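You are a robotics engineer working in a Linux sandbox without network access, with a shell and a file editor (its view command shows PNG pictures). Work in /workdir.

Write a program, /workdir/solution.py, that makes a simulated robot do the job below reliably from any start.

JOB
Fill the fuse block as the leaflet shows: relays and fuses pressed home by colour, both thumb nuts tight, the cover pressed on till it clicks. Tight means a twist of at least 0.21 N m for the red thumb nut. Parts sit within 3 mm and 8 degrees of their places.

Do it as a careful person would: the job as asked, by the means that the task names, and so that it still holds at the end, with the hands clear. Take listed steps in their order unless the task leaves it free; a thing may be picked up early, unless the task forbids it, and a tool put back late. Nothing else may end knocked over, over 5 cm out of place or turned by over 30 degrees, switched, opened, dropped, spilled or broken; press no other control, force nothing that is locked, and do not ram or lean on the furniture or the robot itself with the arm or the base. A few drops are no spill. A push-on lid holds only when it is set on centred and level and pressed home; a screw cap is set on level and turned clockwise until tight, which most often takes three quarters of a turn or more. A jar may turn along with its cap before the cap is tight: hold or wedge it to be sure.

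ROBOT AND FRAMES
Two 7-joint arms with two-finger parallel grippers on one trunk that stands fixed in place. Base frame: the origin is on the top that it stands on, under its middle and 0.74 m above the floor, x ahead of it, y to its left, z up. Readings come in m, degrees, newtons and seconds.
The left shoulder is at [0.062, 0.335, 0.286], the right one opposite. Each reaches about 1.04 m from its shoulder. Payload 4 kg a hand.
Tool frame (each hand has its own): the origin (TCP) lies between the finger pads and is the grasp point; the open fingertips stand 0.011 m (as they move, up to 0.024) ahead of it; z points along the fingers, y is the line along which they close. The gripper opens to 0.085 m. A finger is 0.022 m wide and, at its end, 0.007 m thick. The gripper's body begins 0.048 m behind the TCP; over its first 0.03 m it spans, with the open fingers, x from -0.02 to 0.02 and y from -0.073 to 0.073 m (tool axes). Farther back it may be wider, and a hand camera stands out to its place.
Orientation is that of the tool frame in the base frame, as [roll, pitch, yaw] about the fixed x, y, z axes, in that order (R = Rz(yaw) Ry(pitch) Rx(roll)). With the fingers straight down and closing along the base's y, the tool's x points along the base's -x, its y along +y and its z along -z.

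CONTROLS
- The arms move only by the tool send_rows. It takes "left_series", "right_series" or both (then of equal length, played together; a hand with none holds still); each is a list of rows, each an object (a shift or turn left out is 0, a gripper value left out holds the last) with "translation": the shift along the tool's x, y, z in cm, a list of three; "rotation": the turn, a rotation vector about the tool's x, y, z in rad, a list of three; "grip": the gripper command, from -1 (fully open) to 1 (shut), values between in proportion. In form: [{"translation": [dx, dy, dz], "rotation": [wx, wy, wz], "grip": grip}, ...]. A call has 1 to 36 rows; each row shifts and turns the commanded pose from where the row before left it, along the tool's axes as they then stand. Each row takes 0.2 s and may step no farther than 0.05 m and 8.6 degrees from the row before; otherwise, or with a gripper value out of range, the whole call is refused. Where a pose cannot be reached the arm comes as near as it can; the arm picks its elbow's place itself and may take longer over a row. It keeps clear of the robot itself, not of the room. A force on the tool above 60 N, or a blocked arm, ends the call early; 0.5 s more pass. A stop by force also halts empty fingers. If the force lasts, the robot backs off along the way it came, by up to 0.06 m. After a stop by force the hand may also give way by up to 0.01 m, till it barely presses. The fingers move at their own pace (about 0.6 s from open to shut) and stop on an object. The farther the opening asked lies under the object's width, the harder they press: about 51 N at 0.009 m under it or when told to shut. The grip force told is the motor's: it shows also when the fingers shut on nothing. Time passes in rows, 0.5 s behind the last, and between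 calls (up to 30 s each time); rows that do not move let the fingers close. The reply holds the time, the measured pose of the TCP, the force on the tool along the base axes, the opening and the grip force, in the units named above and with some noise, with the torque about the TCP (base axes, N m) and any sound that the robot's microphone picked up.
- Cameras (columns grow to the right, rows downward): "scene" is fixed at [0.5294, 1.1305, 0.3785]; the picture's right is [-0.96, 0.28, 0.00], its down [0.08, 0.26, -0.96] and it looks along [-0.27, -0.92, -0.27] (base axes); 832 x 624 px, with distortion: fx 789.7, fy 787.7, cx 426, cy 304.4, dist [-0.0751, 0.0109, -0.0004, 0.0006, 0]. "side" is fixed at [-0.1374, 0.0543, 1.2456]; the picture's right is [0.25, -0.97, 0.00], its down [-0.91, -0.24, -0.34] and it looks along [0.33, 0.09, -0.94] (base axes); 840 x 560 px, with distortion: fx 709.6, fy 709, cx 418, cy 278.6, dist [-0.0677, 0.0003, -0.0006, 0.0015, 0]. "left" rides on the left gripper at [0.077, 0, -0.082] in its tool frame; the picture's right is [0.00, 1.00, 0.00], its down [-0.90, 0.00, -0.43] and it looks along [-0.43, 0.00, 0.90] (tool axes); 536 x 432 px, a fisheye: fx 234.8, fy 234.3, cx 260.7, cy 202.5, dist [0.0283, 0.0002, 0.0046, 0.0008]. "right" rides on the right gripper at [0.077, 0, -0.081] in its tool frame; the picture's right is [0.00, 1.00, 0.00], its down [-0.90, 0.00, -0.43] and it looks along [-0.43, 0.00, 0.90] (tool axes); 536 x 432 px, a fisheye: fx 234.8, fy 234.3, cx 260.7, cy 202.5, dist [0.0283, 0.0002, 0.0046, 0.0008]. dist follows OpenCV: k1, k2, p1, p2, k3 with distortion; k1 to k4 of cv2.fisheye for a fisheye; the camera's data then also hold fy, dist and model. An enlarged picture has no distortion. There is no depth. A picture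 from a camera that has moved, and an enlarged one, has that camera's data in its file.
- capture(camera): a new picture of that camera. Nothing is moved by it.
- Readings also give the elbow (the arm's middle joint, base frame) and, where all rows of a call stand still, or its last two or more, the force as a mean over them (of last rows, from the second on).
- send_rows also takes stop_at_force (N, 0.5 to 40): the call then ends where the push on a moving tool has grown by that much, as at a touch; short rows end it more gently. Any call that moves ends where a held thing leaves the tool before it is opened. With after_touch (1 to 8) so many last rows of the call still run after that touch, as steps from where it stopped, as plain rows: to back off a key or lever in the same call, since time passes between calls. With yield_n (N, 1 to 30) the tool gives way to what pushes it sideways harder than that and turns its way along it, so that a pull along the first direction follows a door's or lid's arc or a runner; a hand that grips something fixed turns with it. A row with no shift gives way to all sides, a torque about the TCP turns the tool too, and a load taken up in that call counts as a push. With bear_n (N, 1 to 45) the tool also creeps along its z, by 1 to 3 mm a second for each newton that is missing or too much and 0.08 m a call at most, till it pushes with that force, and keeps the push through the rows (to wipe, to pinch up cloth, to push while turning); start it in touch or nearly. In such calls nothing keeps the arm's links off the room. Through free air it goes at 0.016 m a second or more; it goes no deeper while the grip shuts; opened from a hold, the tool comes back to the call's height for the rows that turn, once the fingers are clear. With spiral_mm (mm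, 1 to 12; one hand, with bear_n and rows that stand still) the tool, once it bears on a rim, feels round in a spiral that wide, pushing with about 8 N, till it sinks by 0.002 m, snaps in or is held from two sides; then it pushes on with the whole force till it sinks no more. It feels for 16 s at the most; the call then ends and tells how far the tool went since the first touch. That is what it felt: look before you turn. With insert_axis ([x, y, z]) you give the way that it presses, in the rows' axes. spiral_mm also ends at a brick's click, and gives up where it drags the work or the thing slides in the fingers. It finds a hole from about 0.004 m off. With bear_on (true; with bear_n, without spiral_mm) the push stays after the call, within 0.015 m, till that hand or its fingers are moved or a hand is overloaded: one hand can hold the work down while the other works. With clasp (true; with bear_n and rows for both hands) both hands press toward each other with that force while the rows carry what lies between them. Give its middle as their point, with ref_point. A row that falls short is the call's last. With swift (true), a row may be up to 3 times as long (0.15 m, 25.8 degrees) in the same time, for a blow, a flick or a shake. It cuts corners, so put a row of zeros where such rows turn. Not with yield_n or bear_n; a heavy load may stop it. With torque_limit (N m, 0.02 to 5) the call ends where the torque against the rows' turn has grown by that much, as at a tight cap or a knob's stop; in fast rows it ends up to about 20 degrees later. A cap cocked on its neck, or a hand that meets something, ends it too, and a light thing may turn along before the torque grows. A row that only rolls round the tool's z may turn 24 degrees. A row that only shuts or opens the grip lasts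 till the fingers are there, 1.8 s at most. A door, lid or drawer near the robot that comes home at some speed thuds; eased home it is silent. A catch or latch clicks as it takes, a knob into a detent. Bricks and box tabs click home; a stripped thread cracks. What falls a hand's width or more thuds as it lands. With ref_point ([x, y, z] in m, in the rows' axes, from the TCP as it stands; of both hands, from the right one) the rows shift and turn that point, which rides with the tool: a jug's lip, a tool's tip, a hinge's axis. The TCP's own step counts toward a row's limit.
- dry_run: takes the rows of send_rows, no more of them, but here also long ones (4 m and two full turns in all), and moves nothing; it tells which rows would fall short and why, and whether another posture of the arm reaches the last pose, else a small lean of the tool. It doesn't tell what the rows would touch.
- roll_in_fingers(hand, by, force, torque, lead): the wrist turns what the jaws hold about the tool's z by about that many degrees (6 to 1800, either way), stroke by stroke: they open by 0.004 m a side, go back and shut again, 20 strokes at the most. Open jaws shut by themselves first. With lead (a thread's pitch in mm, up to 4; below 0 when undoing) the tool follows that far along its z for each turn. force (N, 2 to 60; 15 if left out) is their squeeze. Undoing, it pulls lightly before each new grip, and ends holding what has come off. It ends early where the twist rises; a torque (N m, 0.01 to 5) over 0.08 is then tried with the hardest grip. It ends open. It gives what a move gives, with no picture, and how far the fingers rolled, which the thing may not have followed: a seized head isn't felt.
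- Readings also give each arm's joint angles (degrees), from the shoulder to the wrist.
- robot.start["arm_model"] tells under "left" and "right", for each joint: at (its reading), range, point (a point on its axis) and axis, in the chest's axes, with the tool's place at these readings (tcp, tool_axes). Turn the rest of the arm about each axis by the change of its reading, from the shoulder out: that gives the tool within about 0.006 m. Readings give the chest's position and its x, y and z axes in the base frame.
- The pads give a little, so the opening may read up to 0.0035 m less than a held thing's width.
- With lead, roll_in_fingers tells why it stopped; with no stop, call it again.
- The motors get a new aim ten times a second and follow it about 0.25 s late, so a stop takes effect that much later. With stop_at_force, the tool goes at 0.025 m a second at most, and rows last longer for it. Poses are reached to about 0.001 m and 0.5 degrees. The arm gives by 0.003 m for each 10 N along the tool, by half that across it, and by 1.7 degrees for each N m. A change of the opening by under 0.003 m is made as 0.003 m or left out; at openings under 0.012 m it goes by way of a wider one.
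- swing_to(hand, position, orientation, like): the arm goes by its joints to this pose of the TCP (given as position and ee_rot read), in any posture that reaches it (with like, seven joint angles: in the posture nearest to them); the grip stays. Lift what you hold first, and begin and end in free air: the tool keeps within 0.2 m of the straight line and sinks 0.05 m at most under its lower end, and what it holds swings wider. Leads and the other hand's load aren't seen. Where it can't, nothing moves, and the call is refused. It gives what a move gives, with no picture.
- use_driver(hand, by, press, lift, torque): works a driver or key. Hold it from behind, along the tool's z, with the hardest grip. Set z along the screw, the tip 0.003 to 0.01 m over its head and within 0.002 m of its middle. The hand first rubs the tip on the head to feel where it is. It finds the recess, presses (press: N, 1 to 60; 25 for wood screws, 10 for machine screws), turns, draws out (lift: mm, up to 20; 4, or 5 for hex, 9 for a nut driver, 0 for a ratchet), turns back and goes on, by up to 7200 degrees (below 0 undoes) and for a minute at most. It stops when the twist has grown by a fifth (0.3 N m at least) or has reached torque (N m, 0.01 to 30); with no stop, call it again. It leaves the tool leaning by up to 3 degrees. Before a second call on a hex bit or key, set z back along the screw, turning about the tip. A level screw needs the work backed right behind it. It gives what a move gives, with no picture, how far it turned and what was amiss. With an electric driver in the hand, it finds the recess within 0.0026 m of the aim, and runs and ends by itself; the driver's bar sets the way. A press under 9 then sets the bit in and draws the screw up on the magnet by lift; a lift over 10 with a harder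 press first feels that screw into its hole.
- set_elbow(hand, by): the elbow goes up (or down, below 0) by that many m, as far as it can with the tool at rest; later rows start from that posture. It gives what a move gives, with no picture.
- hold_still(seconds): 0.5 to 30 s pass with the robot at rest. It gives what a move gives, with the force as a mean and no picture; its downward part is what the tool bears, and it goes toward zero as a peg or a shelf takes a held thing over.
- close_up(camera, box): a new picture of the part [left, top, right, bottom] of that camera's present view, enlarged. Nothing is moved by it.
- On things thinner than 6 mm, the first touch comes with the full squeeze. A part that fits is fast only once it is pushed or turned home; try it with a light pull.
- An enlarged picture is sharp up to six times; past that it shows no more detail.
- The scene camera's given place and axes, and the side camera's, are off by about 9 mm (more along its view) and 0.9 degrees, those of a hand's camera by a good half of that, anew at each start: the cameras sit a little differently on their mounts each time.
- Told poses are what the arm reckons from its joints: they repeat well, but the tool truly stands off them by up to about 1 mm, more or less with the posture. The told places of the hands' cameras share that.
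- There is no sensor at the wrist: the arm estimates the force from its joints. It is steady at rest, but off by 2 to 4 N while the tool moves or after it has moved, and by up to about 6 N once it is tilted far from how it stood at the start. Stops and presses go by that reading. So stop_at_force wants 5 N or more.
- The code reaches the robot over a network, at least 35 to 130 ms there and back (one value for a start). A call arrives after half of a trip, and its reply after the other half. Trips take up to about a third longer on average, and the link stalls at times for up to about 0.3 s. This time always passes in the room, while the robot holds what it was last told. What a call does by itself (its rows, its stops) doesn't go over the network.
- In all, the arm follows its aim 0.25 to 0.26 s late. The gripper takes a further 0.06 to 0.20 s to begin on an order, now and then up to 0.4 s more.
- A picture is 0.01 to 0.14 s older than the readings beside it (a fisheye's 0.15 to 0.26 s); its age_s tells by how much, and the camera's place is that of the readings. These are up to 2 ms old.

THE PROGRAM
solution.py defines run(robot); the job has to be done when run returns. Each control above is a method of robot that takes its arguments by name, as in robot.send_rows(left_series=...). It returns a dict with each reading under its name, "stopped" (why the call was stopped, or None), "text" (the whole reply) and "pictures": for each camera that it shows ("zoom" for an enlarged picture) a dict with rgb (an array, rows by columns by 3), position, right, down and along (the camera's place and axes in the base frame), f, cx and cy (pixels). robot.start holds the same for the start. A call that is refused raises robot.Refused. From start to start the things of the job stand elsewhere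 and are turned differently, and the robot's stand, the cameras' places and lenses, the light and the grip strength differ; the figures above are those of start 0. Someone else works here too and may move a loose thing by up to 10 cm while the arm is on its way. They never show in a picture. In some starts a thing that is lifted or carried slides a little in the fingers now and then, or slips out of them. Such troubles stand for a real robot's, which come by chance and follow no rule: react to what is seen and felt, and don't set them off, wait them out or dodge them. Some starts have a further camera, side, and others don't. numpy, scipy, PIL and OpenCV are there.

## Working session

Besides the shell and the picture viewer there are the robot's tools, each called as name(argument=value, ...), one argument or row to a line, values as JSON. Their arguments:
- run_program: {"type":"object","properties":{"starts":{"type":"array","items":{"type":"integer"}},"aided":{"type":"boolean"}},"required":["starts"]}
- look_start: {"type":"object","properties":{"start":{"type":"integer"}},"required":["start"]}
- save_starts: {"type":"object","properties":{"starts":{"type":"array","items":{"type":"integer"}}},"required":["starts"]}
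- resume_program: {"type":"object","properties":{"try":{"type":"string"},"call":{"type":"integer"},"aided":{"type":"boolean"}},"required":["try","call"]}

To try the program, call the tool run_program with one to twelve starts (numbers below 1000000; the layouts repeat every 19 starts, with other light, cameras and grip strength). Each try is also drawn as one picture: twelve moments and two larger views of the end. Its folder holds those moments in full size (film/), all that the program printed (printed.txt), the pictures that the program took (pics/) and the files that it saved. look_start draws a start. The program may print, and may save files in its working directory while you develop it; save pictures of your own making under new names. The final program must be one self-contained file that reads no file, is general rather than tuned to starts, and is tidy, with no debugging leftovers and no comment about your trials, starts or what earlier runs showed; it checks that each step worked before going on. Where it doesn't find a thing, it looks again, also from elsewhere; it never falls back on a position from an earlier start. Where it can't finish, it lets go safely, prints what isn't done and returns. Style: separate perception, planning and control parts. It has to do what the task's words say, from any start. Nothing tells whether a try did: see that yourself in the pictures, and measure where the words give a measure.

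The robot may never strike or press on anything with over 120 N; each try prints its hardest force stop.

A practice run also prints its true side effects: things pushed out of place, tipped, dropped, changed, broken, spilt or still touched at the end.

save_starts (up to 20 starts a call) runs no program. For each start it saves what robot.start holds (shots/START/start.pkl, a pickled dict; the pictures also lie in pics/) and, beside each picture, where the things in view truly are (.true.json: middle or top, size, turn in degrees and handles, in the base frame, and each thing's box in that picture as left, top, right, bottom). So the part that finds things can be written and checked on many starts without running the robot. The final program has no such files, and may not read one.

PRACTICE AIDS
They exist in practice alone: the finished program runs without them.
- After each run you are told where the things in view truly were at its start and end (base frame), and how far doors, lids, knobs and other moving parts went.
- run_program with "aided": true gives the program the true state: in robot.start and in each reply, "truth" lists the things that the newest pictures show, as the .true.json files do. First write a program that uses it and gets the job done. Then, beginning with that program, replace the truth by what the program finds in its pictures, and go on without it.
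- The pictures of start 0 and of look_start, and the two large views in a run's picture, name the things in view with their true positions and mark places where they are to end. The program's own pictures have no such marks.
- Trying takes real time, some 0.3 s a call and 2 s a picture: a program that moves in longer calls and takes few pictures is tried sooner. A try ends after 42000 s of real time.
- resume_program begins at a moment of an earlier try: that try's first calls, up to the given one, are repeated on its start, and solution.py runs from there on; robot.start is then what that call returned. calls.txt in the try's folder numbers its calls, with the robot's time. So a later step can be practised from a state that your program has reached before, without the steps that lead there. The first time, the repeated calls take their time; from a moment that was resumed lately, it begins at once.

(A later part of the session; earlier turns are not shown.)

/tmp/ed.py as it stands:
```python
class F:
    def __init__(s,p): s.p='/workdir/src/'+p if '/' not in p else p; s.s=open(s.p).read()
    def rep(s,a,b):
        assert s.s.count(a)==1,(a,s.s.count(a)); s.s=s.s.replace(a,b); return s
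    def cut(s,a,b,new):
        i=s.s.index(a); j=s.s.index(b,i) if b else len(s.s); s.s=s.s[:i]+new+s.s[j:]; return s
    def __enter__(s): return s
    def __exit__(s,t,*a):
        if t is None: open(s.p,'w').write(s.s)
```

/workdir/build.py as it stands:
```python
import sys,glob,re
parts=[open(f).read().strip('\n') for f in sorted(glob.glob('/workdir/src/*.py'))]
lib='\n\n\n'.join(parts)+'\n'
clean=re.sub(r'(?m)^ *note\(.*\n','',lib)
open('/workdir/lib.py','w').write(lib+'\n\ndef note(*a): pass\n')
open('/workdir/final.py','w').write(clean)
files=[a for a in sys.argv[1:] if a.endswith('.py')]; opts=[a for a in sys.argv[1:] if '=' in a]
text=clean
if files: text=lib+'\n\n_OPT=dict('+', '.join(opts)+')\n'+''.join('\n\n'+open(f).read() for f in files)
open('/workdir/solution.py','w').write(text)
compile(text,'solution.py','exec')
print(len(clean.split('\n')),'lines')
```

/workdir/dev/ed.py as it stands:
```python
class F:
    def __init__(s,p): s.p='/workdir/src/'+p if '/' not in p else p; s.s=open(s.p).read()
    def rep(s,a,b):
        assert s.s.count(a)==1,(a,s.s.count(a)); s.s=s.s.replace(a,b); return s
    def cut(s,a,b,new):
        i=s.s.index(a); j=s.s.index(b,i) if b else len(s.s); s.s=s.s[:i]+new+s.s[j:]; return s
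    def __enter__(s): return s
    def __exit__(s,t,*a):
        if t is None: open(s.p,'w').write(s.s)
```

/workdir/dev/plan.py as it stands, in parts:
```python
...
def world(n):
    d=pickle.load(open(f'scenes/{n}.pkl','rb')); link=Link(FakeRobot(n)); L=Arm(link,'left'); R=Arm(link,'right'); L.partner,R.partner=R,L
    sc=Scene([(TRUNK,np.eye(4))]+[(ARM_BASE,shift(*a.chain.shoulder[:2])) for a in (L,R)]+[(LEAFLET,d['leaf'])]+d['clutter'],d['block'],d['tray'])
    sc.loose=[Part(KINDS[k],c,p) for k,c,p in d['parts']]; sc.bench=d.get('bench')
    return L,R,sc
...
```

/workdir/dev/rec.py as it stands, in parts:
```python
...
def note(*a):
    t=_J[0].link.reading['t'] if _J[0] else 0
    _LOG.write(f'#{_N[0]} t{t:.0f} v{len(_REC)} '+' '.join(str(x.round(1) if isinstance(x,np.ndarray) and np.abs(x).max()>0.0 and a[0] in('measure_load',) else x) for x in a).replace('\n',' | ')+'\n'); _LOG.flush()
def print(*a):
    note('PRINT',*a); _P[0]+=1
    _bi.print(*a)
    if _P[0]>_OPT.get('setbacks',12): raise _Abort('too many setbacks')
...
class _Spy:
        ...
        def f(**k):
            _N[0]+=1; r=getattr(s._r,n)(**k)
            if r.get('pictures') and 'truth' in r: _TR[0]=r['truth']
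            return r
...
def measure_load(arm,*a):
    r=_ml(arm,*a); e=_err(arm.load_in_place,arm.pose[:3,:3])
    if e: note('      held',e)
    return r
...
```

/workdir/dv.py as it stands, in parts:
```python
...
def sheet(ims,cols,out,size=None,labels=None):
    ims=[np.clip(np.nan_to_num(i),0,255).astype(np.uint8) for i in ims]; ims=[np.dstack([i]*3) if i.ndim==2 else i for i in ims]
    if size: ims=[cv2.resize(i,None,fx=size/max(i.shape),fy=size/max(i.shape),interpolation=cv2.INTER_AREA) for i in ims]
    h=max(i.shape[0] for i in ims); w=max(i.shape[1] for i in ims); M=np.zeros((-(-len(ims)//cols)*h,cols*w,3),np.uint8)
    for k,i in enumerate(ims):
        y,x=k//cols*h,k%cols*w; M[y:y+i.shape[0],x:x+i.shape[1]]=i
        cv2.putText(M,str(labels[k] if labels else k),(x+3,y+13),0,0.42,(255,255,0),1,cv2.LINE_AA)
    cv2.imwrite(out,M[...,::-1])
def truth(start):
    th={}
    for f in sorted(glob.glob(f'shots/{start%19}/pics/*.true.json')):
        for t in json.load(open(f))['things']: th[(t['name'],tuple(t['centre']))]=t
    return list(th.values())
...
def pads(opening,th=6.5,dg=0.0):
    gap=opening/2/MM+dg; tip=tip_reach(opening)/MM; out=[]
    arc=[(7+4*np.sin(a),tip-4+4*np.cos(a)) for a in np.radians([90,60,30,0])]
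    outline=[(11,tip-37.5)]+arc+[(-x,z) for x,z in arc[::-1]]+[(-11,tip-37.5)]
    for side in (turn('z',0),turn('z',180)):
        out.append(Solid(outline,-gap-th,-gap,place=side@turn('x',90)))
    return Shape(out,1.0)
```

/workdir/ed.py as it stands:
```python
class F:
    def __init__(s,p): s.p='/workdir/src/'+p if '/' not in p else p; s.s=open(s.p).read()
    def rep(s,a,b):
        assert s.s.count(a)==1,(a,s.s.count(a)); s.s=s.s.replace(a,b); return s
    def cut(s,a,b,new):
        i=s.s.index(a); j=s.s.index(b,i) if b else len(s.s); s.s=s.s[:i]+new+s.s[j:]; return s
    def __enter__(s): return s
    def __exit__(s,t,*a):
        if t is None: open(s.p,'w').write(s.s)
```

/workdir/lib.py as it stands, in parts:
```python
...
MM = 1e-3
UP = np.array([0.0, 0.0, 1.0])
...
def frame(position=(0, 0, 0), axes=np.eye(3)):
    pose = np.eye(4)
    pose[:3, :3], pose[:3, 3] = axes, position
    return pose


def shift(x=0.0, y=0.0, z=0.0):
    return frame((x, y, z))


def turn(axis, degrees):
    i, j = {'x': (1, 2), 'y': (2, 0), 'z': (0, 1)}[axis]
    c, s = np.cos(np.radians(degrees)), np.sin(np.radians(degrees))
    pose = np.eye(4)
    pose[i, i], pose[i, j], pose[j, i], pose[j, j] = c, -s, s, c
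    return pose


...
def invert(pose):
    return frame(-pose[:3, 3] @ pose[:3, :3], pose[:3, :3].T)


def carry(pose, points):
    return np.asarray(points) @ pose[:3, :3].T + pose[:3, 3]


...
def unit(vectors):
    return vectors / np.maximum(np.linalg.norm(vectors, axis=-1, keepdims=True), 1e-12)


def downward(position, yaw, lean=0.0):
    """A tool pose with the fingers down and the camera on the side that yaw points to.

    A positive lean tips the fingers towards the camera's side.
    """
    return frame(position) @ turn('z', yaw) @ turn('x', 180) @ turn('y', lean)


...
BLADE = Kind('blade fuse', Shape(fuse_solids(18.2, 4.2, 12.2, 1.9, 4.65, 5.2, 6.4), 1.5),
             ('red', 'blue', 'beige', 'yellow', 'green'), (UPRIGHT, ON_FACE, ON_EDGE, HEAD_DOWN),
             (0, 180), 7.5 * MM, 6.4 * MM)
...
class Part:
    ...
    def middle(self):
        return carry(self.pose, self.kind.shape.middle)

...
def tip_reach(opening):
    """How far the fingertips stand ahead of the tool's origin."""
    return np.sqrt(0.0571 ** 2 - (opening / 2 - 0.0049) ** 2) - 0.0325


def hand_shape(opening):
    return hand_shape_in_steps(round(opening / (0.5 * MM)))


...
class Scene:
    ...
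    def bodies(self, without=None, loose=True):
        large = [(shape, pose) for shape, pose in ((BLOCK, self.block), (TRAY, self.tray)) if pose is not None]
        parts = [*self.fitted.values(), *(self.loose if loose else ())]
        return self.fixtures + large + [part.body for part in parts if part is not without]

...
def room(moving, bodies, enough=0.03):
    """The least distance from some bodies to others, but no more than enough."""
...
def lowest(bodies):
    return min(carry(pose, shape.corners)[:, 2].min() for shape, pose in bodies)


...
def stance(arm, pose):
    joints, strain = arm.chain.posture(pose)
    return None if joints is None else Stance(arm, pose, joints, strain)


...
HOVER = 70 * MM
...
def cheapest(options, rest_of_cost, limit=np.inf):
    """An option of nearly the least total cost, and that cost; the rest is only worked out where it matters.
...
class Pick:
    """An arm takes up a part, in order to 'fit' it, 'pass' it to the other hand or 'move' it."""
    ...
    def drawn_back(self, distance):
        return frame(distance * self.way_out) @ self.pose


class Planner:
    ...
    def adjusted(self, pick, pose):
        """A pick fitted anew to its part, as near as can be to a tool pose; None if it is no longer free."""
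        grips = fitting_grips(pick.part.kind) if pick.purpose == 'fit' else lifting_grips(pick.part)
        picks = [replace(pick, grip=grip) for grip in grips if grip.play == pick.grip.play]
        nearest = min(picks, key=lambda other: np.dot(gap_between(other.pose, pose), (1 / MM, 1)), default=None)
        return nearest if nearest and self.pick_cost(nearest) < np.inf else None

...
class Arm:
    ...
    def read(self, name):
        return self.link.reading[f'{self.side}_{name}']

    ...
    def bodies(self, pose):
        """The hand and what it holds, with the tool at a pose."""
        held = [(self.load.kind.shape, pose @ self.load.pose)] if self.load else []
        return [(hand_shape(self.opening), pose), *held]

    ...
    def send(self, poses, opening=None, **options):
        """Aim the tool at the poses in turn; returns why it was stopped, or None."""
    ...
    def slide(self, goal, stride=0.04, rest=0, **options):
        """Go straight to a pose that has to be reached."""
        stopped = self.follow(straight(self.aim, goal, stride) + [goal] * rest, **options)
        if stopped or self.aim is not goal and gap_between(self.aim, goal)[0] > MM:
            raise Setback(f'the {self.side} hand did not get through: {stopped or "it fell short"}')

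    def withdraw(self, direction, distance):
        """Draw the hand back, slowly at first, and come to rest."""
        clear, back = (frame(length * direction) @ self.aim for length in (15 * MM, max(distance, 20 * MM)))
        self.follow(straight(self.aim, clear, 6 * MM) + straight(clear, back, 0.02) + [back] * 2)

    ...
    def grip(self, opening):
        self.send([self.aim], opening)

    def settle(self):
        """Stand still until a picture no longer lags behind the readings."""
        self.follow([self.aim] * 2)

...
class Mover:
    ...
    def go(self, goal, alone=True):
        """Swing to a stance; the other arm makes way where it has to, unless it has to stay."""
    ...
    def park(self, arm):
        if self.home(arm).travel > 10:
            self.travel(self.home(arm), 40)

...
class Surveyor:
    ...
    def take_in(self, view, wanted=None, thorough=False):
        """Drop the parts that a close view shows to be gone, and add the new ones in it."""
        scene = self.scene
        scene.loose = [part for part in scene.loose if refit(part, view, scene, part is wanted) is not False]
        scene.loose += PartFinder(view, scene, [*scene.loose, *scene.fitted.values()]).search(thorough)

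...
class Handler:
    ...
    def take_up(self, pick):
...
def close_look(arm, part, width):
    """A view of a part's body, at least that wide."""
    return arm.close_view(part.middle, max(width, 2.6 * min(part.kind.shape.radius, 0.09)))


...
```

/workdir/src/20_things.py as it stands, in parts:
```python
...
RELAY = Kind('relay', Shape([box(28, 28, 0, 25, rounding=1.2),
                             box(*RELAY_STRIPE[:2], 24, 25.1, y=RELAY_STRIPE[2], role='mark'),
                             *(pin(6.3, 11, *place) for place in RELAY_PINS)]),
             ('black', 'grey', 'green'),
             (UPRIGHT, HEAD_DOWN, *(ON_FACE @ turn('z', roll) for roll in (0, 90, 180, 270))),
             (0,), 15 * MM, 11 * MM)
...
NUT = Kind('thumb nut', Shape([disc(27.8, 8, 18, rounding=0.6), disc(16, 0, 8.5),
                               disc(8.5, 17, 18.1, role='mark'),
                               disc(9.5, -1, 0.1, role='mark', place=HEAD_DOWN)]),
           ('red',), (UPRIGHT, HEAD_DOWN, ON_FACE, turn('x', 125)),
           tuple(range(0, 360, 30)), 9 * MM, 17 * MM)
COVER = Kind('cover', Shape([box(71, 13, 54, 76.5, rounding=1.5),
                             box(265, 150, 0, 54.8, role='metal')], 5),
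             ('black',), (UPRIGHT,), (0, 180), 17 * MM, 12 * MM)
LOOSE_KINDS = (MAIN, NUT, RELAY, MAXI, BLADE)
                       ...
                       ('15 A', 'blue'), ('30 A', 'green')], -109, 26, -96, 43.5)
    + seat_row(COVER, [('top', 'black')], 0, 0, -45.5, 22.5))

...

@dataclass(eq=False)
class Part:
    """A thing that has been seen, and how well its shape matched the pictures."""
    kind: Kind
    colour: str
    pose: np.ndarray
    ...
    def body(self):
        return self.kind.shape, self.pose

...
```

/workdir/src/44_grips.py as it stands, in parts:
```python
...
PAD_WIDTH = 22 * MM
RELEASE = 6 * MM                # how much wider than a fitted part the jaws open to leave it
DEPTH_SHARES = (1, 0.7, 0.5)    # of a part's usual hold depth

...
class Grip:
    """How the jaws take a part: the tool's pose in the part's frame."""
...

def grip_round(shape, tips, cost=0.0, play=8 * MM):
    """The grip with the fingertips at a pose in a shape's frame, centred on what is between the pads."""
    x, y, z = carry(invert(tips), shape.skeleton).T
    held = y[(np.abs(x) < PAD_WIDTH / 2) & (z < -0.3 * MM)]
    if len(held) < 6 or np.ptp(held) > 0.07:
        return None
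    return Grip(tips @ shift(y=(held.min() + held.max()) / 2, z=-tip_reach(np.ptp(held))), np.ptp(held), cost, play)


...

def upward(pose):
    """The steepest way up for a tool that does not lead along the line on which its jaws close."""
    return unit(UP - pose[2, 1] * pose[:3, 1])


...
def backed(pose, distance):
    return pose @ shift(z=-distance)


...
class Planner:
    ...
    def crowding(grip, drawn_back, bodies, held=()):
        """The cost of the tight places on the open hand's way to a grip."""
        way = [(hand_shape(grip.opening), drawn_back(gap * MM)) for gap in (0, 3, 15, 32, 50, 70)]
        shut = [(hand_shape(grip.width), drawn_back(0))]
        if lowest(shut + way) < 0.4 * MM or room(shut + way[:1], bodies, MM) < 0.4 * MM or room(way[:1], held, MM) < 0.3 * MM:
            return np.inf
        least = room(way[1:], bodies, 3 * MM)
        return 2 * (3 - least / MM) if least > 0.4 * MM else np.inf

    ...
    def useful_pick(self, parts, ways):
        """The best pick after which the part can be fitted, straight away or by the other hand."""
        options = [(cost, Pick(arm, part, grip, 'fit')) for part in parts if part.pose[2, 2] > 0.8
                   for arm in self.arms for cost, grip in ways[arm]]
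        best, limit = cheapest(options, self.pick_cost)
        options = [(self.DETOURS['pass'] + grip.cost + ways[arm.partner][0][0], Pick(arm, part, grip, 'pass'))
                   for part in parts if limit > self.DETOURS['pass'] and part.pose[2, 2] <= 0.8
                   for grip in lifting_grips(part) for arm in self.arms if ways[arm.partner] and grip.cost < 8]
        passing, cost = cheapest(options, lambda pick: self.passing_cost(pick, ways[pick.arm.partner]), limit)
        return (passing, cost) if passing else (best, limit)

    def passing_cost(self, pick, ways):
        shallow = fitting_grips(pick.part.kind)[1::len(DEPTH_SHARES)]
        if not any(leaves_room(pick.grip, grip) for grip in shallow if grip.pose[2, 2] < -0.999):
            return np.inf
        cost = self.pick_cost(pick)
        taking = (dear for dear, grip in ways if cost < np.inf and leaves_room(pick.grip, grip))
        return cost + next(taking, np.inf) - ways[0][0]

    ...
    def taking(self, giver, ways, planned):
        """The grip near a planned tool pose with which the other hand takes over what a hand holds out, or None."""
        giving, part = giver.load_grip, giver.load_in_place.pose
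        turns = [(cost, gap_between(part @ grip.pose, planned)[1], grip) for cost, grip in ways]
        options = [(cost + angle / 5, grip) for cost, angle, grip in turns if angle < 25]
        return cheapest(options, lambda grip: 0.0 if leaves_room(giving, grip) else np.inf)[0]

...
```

View /tmp/v.png

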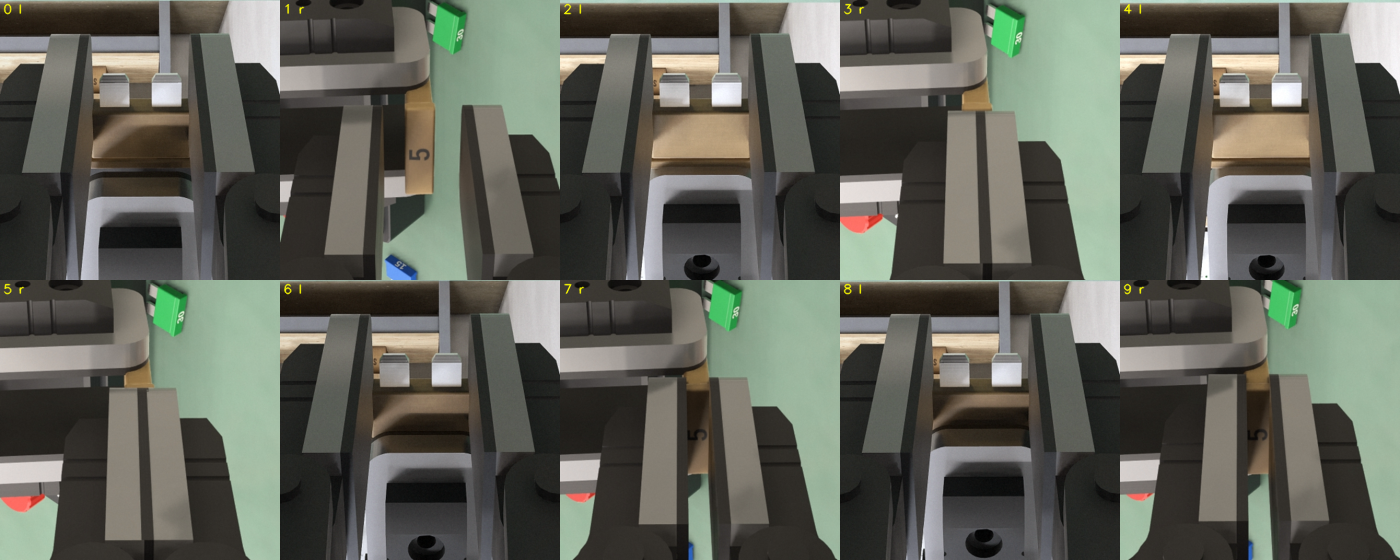

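```bash
cd /workdir && cp -r src bak/src_022 && ./py - <<'E'
from ed import F
with F('44_grips.py') as f:
    f.cut("DEPTH_SHARES = (1, 0.7, 0.5)","\n\n\n@dataclass(eq=False)\nclass Grip:","""LEAST_DEPTH = 5 * MM            # of a grip from above; the pads squeeze a part out of a shallower one
LEAST_BITE = 6                  # square mm on which each pad has to bear
SURE_PAD = np.float32([(9.5, -36), (9.5, -3), (8, -1.5), (-8, -1.5), (-9.5, -3), (-9.5, -36)])  # mm, less its rim""")
    f.cut("def grip_round(","def upward(",'''def grip_round(shape, tips, cost=0.0):
    """The grip with the fingertips at a pose in a shape's frame, centred on what is between the pads.

    None if the pads would hardly get hold of the body.
    """
    back = invert(tips)
    x, y, z = carry(back, shape.skeleton).T
    held = y[(np.abs(x) < PAD_WIDTH / 2) & (z < -0.3 * MM)]
    if len(held) < 6 or np.ptp(held) > 0.07:
        return None
    corners = [carry(back, np.vstack(solid.rings)) / MM for solid in shape.solids if solid.role == 'body']
    bite = min(sum(bearing_area(points * [1, side, 1], (side * held).max() / MM) for points in corners) for side in (1, -1))
    if bite < LEAST_BITE:
        return None
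    return Grip(tips @ shift(y=(held.min() + held.max()) / 2, z=-tip_reach(np.ptp(held))), np.ptp(held), cost + 40 / bite)


def bearing_area(corners, pad):
    """The area in which a pad at some y bears on a solid; all in mm, from the middle between the fingertips."""
    face = corners[np.abs(corners[:, 1] - pad) < 1.2]
    if len(face) < 3 or corners[:, 1].max() > pad + 1.2:
        return 0.0
    return cv2.intersectConvexConvex(cv2.convexHull(np.float32(face[:, ::2])), SURE_PAD)[0]


@functools.cache
def fitting_grips(kind):
    """The grips from above with which a part can be put into its seat."""
    yaws = {NUT: range(0, 360, 30), RELAY: range(0, 360, 90)}.get(kind, (0, 180))
    leans = {NUT: (0,), COVER: (0, 12, -12, 24, -24, 36, -36)}.get(kind, (0, 10, -10, 20, -20))
    shares = [share for share in (1, 0.8, 0.55) if share * kind.hold_depth > LEAST_DEPTH]
    grips = []
    for yaw, lean, share in itertools.product(yaws, leans, shares):
        depth, slope = share * kind.hold_depth, np.radians(abs(lean))
        corner = np.sign(lean) * min(PAD_WIDTH / 2, depth / 2 / max(np.tan(slope), 0.01))
        tips = (downward([0, 0, kind.shape.high[2] - depth], yaw) @ shift(x=-corner)
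                @ turn('y', lean) @ shift(x=np.sign(lean) * PAD_WIDTH / 2))
        grips.append(grip_round(kind.shape, tips, abs(lean) / 3 + 16 * (1 - share) ** 2))
    return [grip for grip in grips if grip]


def lifting_grips(part):
    """The grips with which a part can be lifted from the way it lies."""
    shape, grips = part.kind.shape, []
    corners = carry(part.pose, shape.body_corners) - part.middle
    if part.kind is not NUT:
        closings = [axis for axis in part.pose[:3, :3].T if abs(axis[2]) < 0.6]
    elif abs(part.pose[2, 2]) > 0.95:
        closings = [turn('z', heading)[:3, 0] for heading in range(0, 180, 30)]
    else:
        closings = [unit(np.cross(UP, part.pose[:3, 2]))]
    height = np.ptp(corners[:, 2])
    levels = (0.2 * MM, 1.2 * MM) if height < 10 * MM else (0.15 * height, 0.6 * height)
    for closing, level, side, lean in itertools.product(closings, levels, (1, -1), (0, 15, -15, 30, -30, 45, -45)):
        across = side * unit(closing * [1, 1, abs(closing[2]) > 0.09])
        down = unit(across[2] * across - UP)
        lowest_line = frame(part.middle, np.c_[np.cross(across, down), across, down]) @ shift(z=(corners @ down).max() - level)
        for offset in np.sign(lean) * np.array([4, 0, -4, -8, -12]) if lean else (0, 6, -6, 12.1, -12.1):
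            tips = lowest_line @ shift(x=offset * MM) @ turn('y', lean) @ shift(x=np.sign(lean) * PAD_WIDTH / 2)
            grips.append(grip_round(shape, invert(part.pose) @ tips, abs(lean) / 6))
    return [replace(grip, cost=grip.cost + extra, play=play * MM) for grip in grips if grip for play, extra in ((8, 0), (4, 5))]


def leaves_room(giving, taking):
    """Whether the other hand can take a part with its grip while one hand holds it; the fingertips may just touch."""
    return taking.pose[:3, 2] @ giving.pose[:3, 2] < 0.4 and all(
        room([(hand_shape(first), giving.pose)], [(hand_shape(second), backed(taking.pose, 1.7 * MM))], MM) > 0.7 * MM
        for first, second in ((giving.width, taking.width), (giving.width, taking.opening), (giving.opening, taking.width)))


''')
    f.rep("if lowest(shut + way) < 0.4 * MM or room(shut + way[:1], bodies, MM) < 0.4 * MM or","if min(lowest(shut + way), room(shut + way[:1], bodies, MM)) < 0 or")
    f.rep("and grip.cost < 8]","and grip.cost < 11]")
    f.rep("""        shallow = fitting_grips(pick.part.kind)[1::len(DEPTH_SHARES)]
        if not any(leaves_room(pick.grip, grip) for grip in shallow if grip.pose[2, 2] < -0.999):
""","""        upright = [grip for grip in fitting_grips(pick.part.kind) if grip.pose[2, 2] < -0.999]
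        shallowest = max(grip.pose[2, 3] for grip in upright)
        if not any(leaves_room(pick.grip, grip) for grip in upright if grip.pose[2, 3] > shallowest - 0.1 * MM):
""")
with F('20_things.py') as f:
    f.rep("(0, 180), 17 * MM, 12 * MM)","(0, 180), 17 * MM, 8 * MM)")
    f.rep("0, 0, -45.5, 22.5))","0, 0, -45.5, 26.2))")
E
python build.py; sed -n 1,60p dev/plan.py; ./py - <<'E'
from dv import *
import time
for k in LOOSE_KINDS:
    print(k.name,len(fitting_grips(k)),[round(g.cost,1) for g in fitting_grips(k)[:12]])
    for rest in k.rests[:4]:
        pose=rest; pose=shift(0.3,0,-carry(pose,k.shape.corners)[:,2].min())@pose
        t=time.time(); G=[g for g in lifting_grips(Part(k,'x',pose)) if g.play>5*MM]; t=time.time()-t
        from collections import defaultdict
        by=defaultdict(list)
        for g in G: by[round(np.degrees(np.arccos(min(1,-(pose@g.pose)[2,2]))))].append(g.cost)
        P=[g for g in G if any(leaves_room(g,h) for h in fitting_grips(k) if h.pose[2,2]<-0.999)]
        print('  ',rest[2,:3].round(1),len(G),'%.2fs'%t,{a:(len(c),round(min(c),1)) for a,c in by.items()},'pass',len(P),[(round(g.cost,1),round(min(h.cost for h in fitting_grips(k) if leaves_room(g,h)),1)) for g in sorted(P,key=lambda g:g.cost)[:6]])
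E
```

```text
2444 lines
from dv import *
import sys,time,os,types
from multiprocessing import Pool
class FakeRobot:
    Refused=RuntimeError
    def __init__(s,n): s.start=pickle.load(open(f'shots/{n}/start.pkl','rb'))
KINDS={k.name:k for k in LOOSE_KINDS+(COVER,)}
def world(n):
    d=pickle.load(open(f'scenes/{n}.pkl','rb')); link=Link(FakeRobot(n)); L=Arm(link,'left'); R=Arm(link,'right'); L.partner,R.partner=R,L
    sc=Scene([(TRUNK,np.eye(4))]+[(ARM_BASE,shift(*a.chain.shoulder[:2])) for a in (L,R)]+[(LEAFLET,d['leaf'])]+d['clutter'],d['block'],d['tray'])
    sc.loose=[Part(KINDS[k],c,p) for k,c,p in d['parts']]; sc.bench=d.get('bench')
    return L,R,sc
def job(n):
    L,R,sc=world(n); P=Planner([L,R],sc); out=[]; T=time.time()
    for seat in SEATS:
        t0=time.time()
        try:
            p=P.pick_for(seat); lean=np.degrees(np.arccos(min(1,-p.pose[2,2])))
            c=P.useful_pick(sc.loose_for(seat),P.fitting_ways(seat))[1] if '-c' in sys.argv else 0
            s=f"{seat.kind.name[:2]}:{p.arm.side[0].upper()}{p.purpose[0]}"+(f"/{lean:.0f}" if lean>3 else '')+(f"(c{c:.0f})" if c>16 else '')
            if p.purpose=='pass':
                m,c=P.meeting(p.arm,p.grip,P.fitting_ways(seat)[p.arm.partner]); s+=f'm{c:.0f}'
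            if p.purpose=='move': s+=str(p.part.middle[:2].round(2))
            sc.loose.remove(p.part)
        except Setback as e: s=f'[{seat.colour} {seat.kind.name} NONE {[q.middle[:2].round(2) for q in sc.loose_for(seat)]}]'
        if time.time()-t0>6: s+=f'<{time.time()-t0:.0f}s>'
        out.append(s); sc.fitted[seat]=Part(seat.kind,seat.colour,sc.block@seat.pose)
    print(n,' '.join(out),'%.0fs'%(time.time()-T),flush=True)
if __name__=='__main__':
    ns=[int(a) for a in sys.argv[1:] if a.isdigit()] or sorted(int(f[7:-4]) for f in glob.glob('scenes/*.pkl'))
    with Pool(2) as P: P.map(job,ns,1)
main fuse 20 [0.3, 1.0, 3.7, 4.5, 3.7, 4.5, 7.2, 8.3, 7.2, 8.3, 0.3, 1.0]
   [0. 0. 1.] 130 0.02s {0: (30, 0.3), 15: (60, 2.9), 30: (20, 5.6), 45: (20, 8.2)} pass 0 []
   [0. 1. 0.] 148 0.02s {0: (28, 0.2), 15: (40, 2.7), 30: (40, 5.3), 45: (40, 7.8)} pass 8 [(1.1, 0.3), (1.1, 0.3), (1.1, 0.3), (1.1, 0.3), (2.8, 0.3), (2.8, 0.3)]
   [ 0.  0. -1.] 134 0.02s {45: (24, 8.2), 0: (30, 0.3), 15: (60, 2.9), 30: (20, 5.6)} pass 64 [(0.7, 1.0), (0.7, 1.0), (0.8, 1.0), (0.8, 1.0), (0.8, 1.0), (0.8, 1.0)]
thumb nut 24 [0.7, 1.6, 0.7, 1.6, 0.7, 1.6, 0.7, 1.6, 0.7, 1.6, 0.7, 1.6]
   [0. 0. 1.] 696 0.09s {0: (96, 0.6), 15: (216, 3.1), 30: (192, 5.6), 45: (192, 8.1)} pass 0 []
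   [ 0.  0. -1.] 576 0.09s {0: (96, 0.9), 15: (192, 3.7), 30: (144, 6.7), 45: (144, 9.2)} pass 576 [(0.9, 0.7), (0.9, 0.7), (0.9, 0.7), (0.9, 0.7), (0.9, 0.7), (0.9, 0.7)]
   [0. 1. 0.] 70 0.02s {0: (10, 0.6), 15: (22, 3.1), 30: (20, 5.6), 45: (18, 8.1)} pass 46 [(0.6, 0.7), (0.6, 0.7), (0.6, 0.7), (0.6, 0.7), (0.8, 0.7), (0.8, 0.7)]
   [ 0.   0.8 -0.6] 76 0.02s {0: (10, 0.6), 15: (20, 3.1), 30: (22, 5.6), 45: (24, 8.1)} pass 76 [(0.6, 0.7), (0.6, 0.7), (0.6, 0.7), (0.6, 0.7), (1.0, 0.7), (1.0, 0.7)]
relay 60 [0.2, 0.8, 3.6, 3.5, 4.2, 7.0, 3.5, 4.2, 7.0, 6.9, 7.6, 10.6]
   [0. 0. 1.] 280 0.03s {0: (40, 0.1), 15: (80, 2.6), 30: (80, 5.1), 45: (80, 7.6)} pass 0 []
   [ 0.  0. -1.] 280 0.03s {0: (40, 0.1), 15: (80, 2.6), 30: (80, 5.1), 45: (80, 7.6)} pass 280 [(0.1, 0.2), (0.1, 0.2), (0.1, 0.2), (0.1, 0.2), (0.1, 0.2), (0.1, 0.2)]
   [0. 1. 0.] 144 0.02s {0: (20, 0.1), 15: (40, 2.6), 30: (40, 5.1), 45: (44, 7.6)} pass 96 [(0.1, 0.2), (0.1, 0.2), (0.1, 0.2), (0.1, 0.2), (0.1, 0.2), (0.1, 0.2)]
   [1. 0. 0.] 144 0.02s {0: (20, 0.1), 15: (40, 2.6), 30: (40, 5.1), 45: (44, 7.6)} pass 96 [(0.1, 0.2), (0.1, 0.2), (0.1, 0.2), (0.1, 0.2), (0.1, 0.2), (0.1, 0.2)]
maxi fuse 30 [0.2, 0.9, 3.6, 3.6, 4.3, 7.2, 3.6, 4.3, 7.2, 6.9, 7.7, 11.0]
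   [0. 0. 1.] 264 0.04s {0: (40, 0.1), 15: (76, 2.6), 30: (76, 5.2), 45: (72, 7.7)} pass 0 []
   [0. 1. 0.] 144 0.03s {0: (20, 0.3), 15: (40, 3.0), 30: (40, 5.9), 45: (44, 8.5)} pass 100 [(0.3, 0.2), (0.3, 0.2), (0.4, 0.2), (0.4, 0.2), (0.4, 0.2), (0.4, 0.2)]
   [-1.  0.  0.] 148 0.03s {0: (28, 0.1), 15: (40, 2.6), 30: (40, 5.1), 45: (40, 7.6)} pass 24 [(0.1, 3.6), (0.1, 3.6), (0.2, 0.2), (0.2, 0.2), (0.3, 3.6), (0.3, 3.6)]
   [ 0.  0. -1.] 264 0.04s {0: (40, 0.1), 15: (76, 2.6), 30: (76, 5.2), 45: (72, 7.7)} pass 194 [(0.3, 0.2), (0.3, 0.2), (0.3, 0.2), (0.3, 0.2), (0.3, 0.2), (0.3, 0.2)]
blade fuse 20 [0.3, 1.1, 3.8, 4.7, 3.8, 4.7, 7.5, 8.7, 7.5, 8.7, 0.3, 1.1]
   [0. 0. 1.] 208 0.03s {0: (32, 0.2), 15: (64, 2.8), 30: (60, 5.5), 45: (52, 8.0)} pass 0 []
   [0. 1. 0.] 34 0.03s {0: (18, 1.0), 15: (12, 5.4), 30: (4, 11.4)} pass 2 [(4.3, 0.3), (4.3, 0.3)]
   [-1.  0.  0.] 130 0.03s {0: (20, 0.2), 15: (40, 2.8), 30: (36, 5.3), 45: (34, 7.8)} pass 8 [(0.8, 0.3), (0.8, 0.3), (2.1, 0.3), (2.1, 0.3), (3.5, 1.1), (3.5, 1.1)]
   [ 0.  0. -1.] 192 0.03s {0: (32, 0.2), 15: (60, 2.9), 30: (52, 5.5), 45: (48, 8.1)} pass 72 [(0.7, 0.3), (0.7, 0.3), (1.0, 0.3), (1.0, 0.3), (1.0, 0.3), (1.0, 0.3)]
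```

```bash
cd /workdir && cat > dev/t_corner.py <<'E'
def _test(J):
    L,R=J.arms; sc=J.scene
    R.grip(0.013); R.withdraw(-R.aim[:3,2],0.08)
    J.mover.park(L); R.grip(0.02)
    for yaw,lean in ((0,0),(0,45),(180,-45),(180,0),(90,30),(90,-30),(90,0)):
        spot=[0.3,-0.42,0]
        tips=downward(spot,yaw)@turn('y',lean)@shift(x=np.sign(lean)*0.011,z=-tip_reach(0.02))
        try: J.mover.go(stance(R,shift(z=0.04)@tips))
        except Setback as e: note(yaw,lean,e); continue
        R.slide(shift(z=0.004)@tips,0.01,rest=2); out=[]
        for h in (3,1,0,-1,-2,-3,-4,-5):
            R.send([shift(z=h*MM)@tips]*3); out.append('%.1f/%.1f'%((R.pose-tips)[2,3]/MM,R.read('force')[2]))
        note('touch',yaw,lean,*out); R.slide(shift(z=0.04)@tips,0.02)
    part=[p for p in sc.loose if p.kind is BLADE and p.colour=='green'][0]
    part=[p for p in sc.loose if p.kind is BLADE and p.colour=='blue'][0]
    global LEAST_BITE; LEAST_BITE=0.01
    for want in (45,30,45,30,45):
        G=[g for g in lifting_grips(part) if g.play>5*MM and abs(np.degrees(np.arccos(min(1,-(part.pose@g.pose)[2,2])))-want)<3 and g.width>0.015]
        pick,c=cheapest([(g.cost,Pick(R,part,g,'move')) for g in G],J.planner.pick_cost)
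        if not pick: note('none',want); continue
        J.planner.tried.append(pick.pose)
        try:
            R.grip(pick.grip.opening); J.mover.go(stance(R,pick.drawn_back(HOVER))); R.settle()
            J.surveyor.take_in(close_look(R,part,0.13),part); pick=J.planner.adjusted(pick,pick.pose) or pick
            note('try',want,'cost',pick.grip.cost,'w',pick.grip.width)
            J.handler.take_up(pick); R.slide(shift(z=0.05,y=-0.1)@R.aim); R.slide(shift(z=-0.05,y=0.1)@R.aim); note('carried',R.opening); measure_load(R,[R])
            R.slide(pick.drawn_back(0.0005),0.01,rest=1); R.grip(pick.grip.opening); R.load=None; R.withdraw(pick.way_out,HOVER)
        except Setback as e: note('fail',e)
        R.load=None; J.surveyor.take_in(close_look(R,part,0.13))
        part=min([p for p in sc.loose if p.kind is BLADE],key=lambda p:np.linalg.norm(p.middle-part.middle))
E
python build.py dev/rec.py dev/t_corner.py "resume=('022_start39',594,120)"
```

```text
2444 lines
```

resume_program(
  try="022_start39",
  call=594,
  aided=true,
)

```text
start 39: the program ran to its end; ended at 1490 s after 133 calls; force stops 0; side effects: fb blade3 is still touched; picture: runs/024_start39/film.png
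truly, at the start (base frame, m): main fuse middle [0.352, -0.202, 0.028], turned -89.0 degrees; black plug-in relay middle [0.4, -0.118, 0.025], turned -89.0 degrees; grey plug-in relay middle [0.398, -0.022, 0.025], turned -89.0 degrees; green plug-in relay middle [0.401, -0.165, 0.025], turned -89.0 degrees; black plug-in relay middle [0.402, -0.213, 0.025], turned -89.0 degrees; grey plug-in relay middle [0.399, -0.07, 0.025], turned -89.0 degrees; orange maxi fuse middle [0.342, -0.103, 0.023], turned -89.0 degrees; blue maxi fuse middle [0.34, -0.019, 0.023], turned -89.0 degrees; green maxi fuse middle [0.343, -0.144, 0.023], turned -89.0 degrees; red maxi fuse middle [0.341, -0.061, 0.023], turned -89.0 degrees; red blade fuse middle [0.112, -0.057, 0.002], turned -159.0 degrees; blue blade fuse middle [0.189, 0.123, 0.002], turned 91.0 degrees; beige blade fuse middle [0.083, -0.129, 0.002], turned 154.0 degrees; yellow blade fuse middle [0.138, 0.133, 0.002], turned -146.0 degrees; blue blade fuse middle [0.286, -0.131, 0.021], turned -89.0 degrees; green blade fuse middle [0.354, 0.097, 0.002], turned -8.0 degrees
truly, at the end (base frame, m): main fuse middle [0.277, 0.159, 0.045], turned -90.0 degrees; black plug-in relay middle [0.359, 0.336, 0.055], turned -90.0 degrees; grey plug-in relay middle [0.359, 0.288, 0.056], turned -90.0 degrees; green plug-in relay middle [0.359, 0.24, 0.056], turned -90.0 degrees; black plug-in relay middle [0.359, 0.192, 0.055], turned -90.0 degrees; grey plug-in relay middle [0.359, 0.144, 0.056], turned -90.0 degrees; orange maxi fuse middle [0.3, 0.343, 0.054], turned 90.0 degrees; blue maxi fuse middle [0.3, 0.304, 0.054], turned -90.0 degrees; green maxi fuse middle [0.3, 0.265, 0.054], turned -90.0 degrees; red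 maxi fuse middle [0.3, 0.226, 0.054], turned -90.0 degrees; red blade fuse middle [0.446, 0.048, 0.009], turned 104.0 degrees; blue blade fuse middle [0.125, 0.094, 0.002], turned -111.0 degrees; beige blade fuse middle [0.294, 0.657, 0.337], turned -60.0 degrees; yellow blade fuse middle [0.138, 0.132, 0.002], turned -147.0 degrees; blue blade fuse middle [0.263, 0.323, 0.046], turned -90.0 degrees; green blade fuse middle [0.354, 0.097, 0.002], turned -8.0 degrees
```

```bash
cd /workdir && ./lg 024 220
```

```text
#609 t1307 v0 touch 0 0 2.7/2.4 0.8/2.7 -0.4/2.7 -1.3/3.1 -2.2/3.1 -3.4/2.8 -4.5/2.7 -5.4/2.3
#610 t1308 v0 0 45 a pose is out of reach
#610 t1308 v0 180 -45 a pose is out of reach
#620 t1329 v0 touch 180 0 3.1/2.3 0.9/2.3 -0.2/2.5 -1.2/2.6 -2.3/2.7 -3.3/3.1 -4.1/3.0 -5.2/2.7
#631 t1357 v0 touch 90 30 2.8/1.0 0.9/1.7 -0.0/1.5 -0.8/1.7 -2.2/1.5 -3.3/1.7 -4.0/2.1 -5.3/1.9
#632 t1358 v0 90 -30 a pose is out of reach
#642 t1372 v0 touch 90 0 2.9/1.1 1.1/1.3 -0.2/0.9 -1.2/0.9 -2.0/1.1 -3.2/1.3 -4.3/1.0 -5.1/1.2
#649 t1385 v1 try 45 cost 14.448287424714223 w 0.019150459465654114
#654 t1390 v2 shut right w 19.2 for 19.2
#656 t1394 v2     send_rows right F [-2.1, 0.0, 1.8] w 0.0192 right hand out of reach, approached as far as the arm can: row 2 (row 2: the arm would meet the robot's body; short by 0.02 m and 0.0 degrees)
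#657 t1394 v2 fail the right hand did not get through: it fell short
#663 t1405 v4 try 30 cost 11.64928753327747 w 0.01915007775844522
#668 t1411 v5 shut right w 19.2 for 19.2
#671 t1416 v5 carried 0.0192
#672 t1416 v6 measure_load right 1 moved [-0.3 -0.1 -0.1] ang 0.4 q 0.83
#672 t1416 v6       held err [-0.5 -0.4 -0.1] tilt 88/90
#680 t1432 v8 try 45 cost 14.447329592195306 w 0.019150920034475168
#685 t1437 v9 shut right w 19.2 for 19.2
#688 t1443 v9 carried 0.0192
#689 t1443 v10 measure_load right 1 moved [ 0.2  0.2 -0.1] ang 0.4 q 0.95
#689 t1443 v10       held err [-0.5  0.2  0.9] tilt 88/90
#697 t1454 v12 try 30 cost 11.69089420883084 w 0.0191504377716612
#702 t1460 v13 shut right w 19.2 for 19.2
#705 t1464 v13 carried 0.0192
#706 t1464 v14 measure_load right 1 moved [0.2 0.2 0. ] ang 0.3 q 0.92
#706 t1464 v14       held err [-0.8 -0.1  0.1] tilt 88/90
#714 t1474 v16 try 45 cost 14.44787968781202 w 0.01915071630486962
#719 t1480 v17 shut right w 19.2 for 19.2
#722 t1484 v17 carried 0.0192
#723 t1484 v18 measure_load right 1 moved [0.3 0.  0. ] ang 0.5 q 0.97
#723 t1484 v18       held err [0.5 0.3 0.3] tilt 88/89
#727 t1490 v19 END real 240 cpu 7
```

```bash
cd /workdir && ./py - <<'E'
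from ed import F
with F('44_grips.py') as f:
    f.rep("LEAST_BITE = 6 ","LEAST_BITE = 5 ")
    f.rep("np.float32([(9.5, -36), (9.5, -3), (8, -1.5), (-8, -1.5), (-9.5, -3), (-9.5, -36)])  # mm, less its rim","np.float32([(9.5, -36), (9.5, -1.5), (-9.5, -1.5), (-9.5, -36)])    # a pad less its rim, in mm")
E
python build.py; ls scenes; sed -i 's/m,c=P.meeting(p.arm,p.grip,P.fitting_ways(seat)\[p.arm.partner\]); s+=f.m{c:.0f}./m,g=P.meeting(p.arm,p.grip,P.fitting_ways(seat)[p.arm.partner]); s+=f"m{g.cost:.0f}"/' dev/plan.py; timeout 560 ./py dev/plan.py
```

```text
2444 lines
0.pkl
10.pkl
11.pkl
12.pkl
2.pkl
3.pkl
4.pkl
5.pkl
6.pkl
7.pkl
8.pkl
9.pkl
2 ma:Rf th:Lf th:Lf re:Rf re:Rf re:Rf re:Lf re:Rf ma:Rf ma:Rf ma:Rf ma:Rf bl:Lm/15[ 0.09 -0.05] bl:Lpm0 bl:Rf bl:Lm[0.28 0.03] bl:Lm[0.36 0.04] bl:Rpm4 co:Lf 33s
3 ma:Rf th:Lf th:Lf re:Lf re:Lf re:Rf re:Lf re:Rpm0<8s> ma:Rf/10 ma:Rf ma:Rf ma:Rf bl:Rf bl:Lpm0 bl:Lpm0 bl:Lm/45[0.13 0.03] bl:Rpm8 bl:Lpm0 co:Lf 42s
0 ma:Lf/20 th:Lf<11s> th:Lpm1<18s> re:Rf re:Rf re:Lf re:Lpm0 re:Rpm1<8s> ma:Rf ma:Rf ma:Rf ma:Rf bl:Lpm0 bl:Lpm0 bl:Lpm0 bl:Rpm4 bl:Lpm0 bl:Lpm0 co:Lf 79s
5 ma:Rf th:Rf th:Lf re:Lf re:Lf re:Lf re:Lpm0 re:Rpm0<9s> ma:Rf/10 ma:Rf ma:Rf ma:Rf bl:Rf bl:Rf bl:Lpm0 bl:Rf bl:Rpm8 bl:Rf co:Lf 42s
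4 ma:Lf/20 th:Rf th:Lf re:Lf re:Lf re:Lpm0<6s> re:Lpm0 re:Rpm0<9s> ma:Rf/10 ma:Rf ma:Rf ma:Rf bl:Lpm0 bl:Rf bl:Rf bl:Rf bl:Lm[ 0.09 -0.09] bl:Rf co:Lf 49s
7 ma:Lf/20 th:Rf th:Lf re:Lf re:Lf re:Lf re:Rpm0 re:Rpm0<7s> ma:Rf/10 ma:Rf ma:Rf ma:Rf bl:Lm/15[ 0.13 -0.03] bl:Rm[0.15 0.09] bl:Lpm0 bl:Rm/15[0.1  0.08] bl:Lm/15[ 0.08 -0.03] bl:Rf co:Lf 43s
6 ma:Lf th:Lf th:Lf re:Rf re:Rf re:Lf re:Lpm0 re:Rpm0<7s> ma:Rf ma:Lpm0 ma:Rf ma:Rf bl:Rm/45[0.08 0.  ] bl:Lpm0 bl:Lm[-0.   -0.09] bl:Rpm8 bl:Rm[0.13 0.06] bl:Rf co:Lf 53s
8 ma:Lf/20 th:Rf th:Lf re:Rpm1<13s> re:Rpm1<12s> re:Lpm0<6s> re:Lpm0<7s> re:Rp/15m0<7s> ma:Rf/10 ma:Lp/15m0<7s> ma:Rf ma:Rf bl:Rf bl:Rf bl:Rf bl:Lpm0 [blue blade fuse NONE [array([0.25, 0.09])]] bl:Lm[ 0.22 -0.07] co:Lf 71s
9 ma:Lf/20 th:Rf<15s> th:Lpm1<12s> re:Lpm0<9s> re:Lpm0<13s> re:Lpm0<7s> re:Lpm0 re:Lpm0<7s> ma:Rf ma:Lpm0<7s> ma:Rf/10 ma:Rf bl:Lm[ 0.13 -0.08] bl:Rm[0.2  0.08]<6s> bl:Rf/20 bl:Lm/30[ 0.13 -0.02] bl:Rf/10 bl:Rf co:Lf/24 101s
10 ma:Rf th:Lf<16s> th:Lpm1<19s> re:Lf re:Lf/7 re:Lf re:Lf re:Rpm0<8s> ma:Rf/10 [blue maxi fuse NONE [array([0.22, 0.22])]] ma:Rf ma:Rf bl:Rm/15[0.13 0.  ] bl:Rf bl:Lm/30[ 0.11 -0.05] bl:Rpm8 bl:Rpm8 bl:Lpm0 co:Lf 74s
11 ma:Rf th:Lf th:Lpm1 re:Lf re:Rf re:Rf re:Lf re:Lpm0<6s> ma:Rf/10 ma:Rf ma:Rf ma:Rf bl:Rf bl:Rf bl:Lpm0 [yellow blade fuse NONE [array([0.32, 0.09])]] bl:Rpm8 bl:Lpm0 co:Lf 40s
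12 ma:Rf th:Lf th:Lf re:Lf re:Lf re:Lf re:Lf re:Lpm0<8s> ma:Rf/10 ma:Rf ma:Rf ma:Rf bl:Rm[0.18 0.07] bl:Lpm0 bl:Lm/15[0.1  0.01] [yellow blade fuse NONE [array([0.22, 0.15])]] bl:Rpm8 bl:Rf co:Rf 44s
```

```bash
cd /workdir && ./py - <<'E'
import sys; sys.path.insert(0,'dev')
from plan import *
import matplotlib; 
E
./py - <<'E'
import sys; sys.path.insert(0,'dev')
from plan import *
ims=[]
for n,xy in ((8,(0.25,0.09)),(10,(0.22,0.22)),(11,(0.32,0.09)),(12,(0.22,0.15))):
    L,R,sc=world(n); p=min(sc.loose,key=lambda p:np.linalg.norm(p.middle[:2]-xy))
    print(n,p,p.middle,p.pose[:3,:3].round(2).tolist(),'gap',room([p.body],sc.bodies(without=p))/MM,[ (t['name'],t['centre'],t['yaw'],t['tilt']) for t in truth(n) if np.linalg.norm(np.array(t['centre'])-p.middle)<0.02])
    im=np.full((400,400,3),255,np.uint8)
    for shape,pose in sc.bodies():
        for s in shape.solids:
            pts=carry(pose,np.vstack(s.rings)); 
            if pts[:,2].min()>0.09: continue
            u=((pts[:,:2]-p.middle[:2])[:,::-1]*-3000+200).astype(np.int32); cv2.polylines(im,[cv2.convexHull(u)],True,(255,0,0) if pose is p.pose else (0,0,0),1)
    ims.append(im)
sheet(ims,4,'/tmp/v.png')
E
```

```text
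8 blue blade fuse [0.25 0.09 0.  ] [[-0.78, -0.0, -0.63], [-0.63, 0.0, 0.78], [-0.0, 1.0, -0.0]] gap 1.8248585577813892 [('blue blade fuse', [0.255, 0.091, 0.002], -141.0, 88)]
10 blue maxi fuse [0.22 0.22 0.  ] [[-0.97, -0.01, -0.23], [-0.23, -0.01, 0.97], [-0.01, 1.0, 0.01]] gap -1.1226400762713862 [('blue maxi fuse', [0.222, 0.209, 0.004], -167.0, 89)]
11 yellow blade fuse [0.32 0.09 0.  ] [[0.02, 0.01, 1.0], [1.0, 0.0, -0.02], [-0.0, 1.0, -0.01]] gap 4.114924247094809 [('yellow blade fuse', [0.316, 0.094, 0.002], 88.0, 88)]
12 yellow blade fuse [0.22 0.15 0.  ] [[0.97, 0.0, 0.26], [0.26, -0.01, -0.97], [0.0, 1.0, -0.01]] gap 1.8474995401821652 [('yellow blade fuse', [0.224, 0.156, 0.002], 15.0, 88)]Traceback (most recent call last):
  File "<stdin>", line 3, in <module>
ModuleNotFoundError: No module named 'matplotlib'
```

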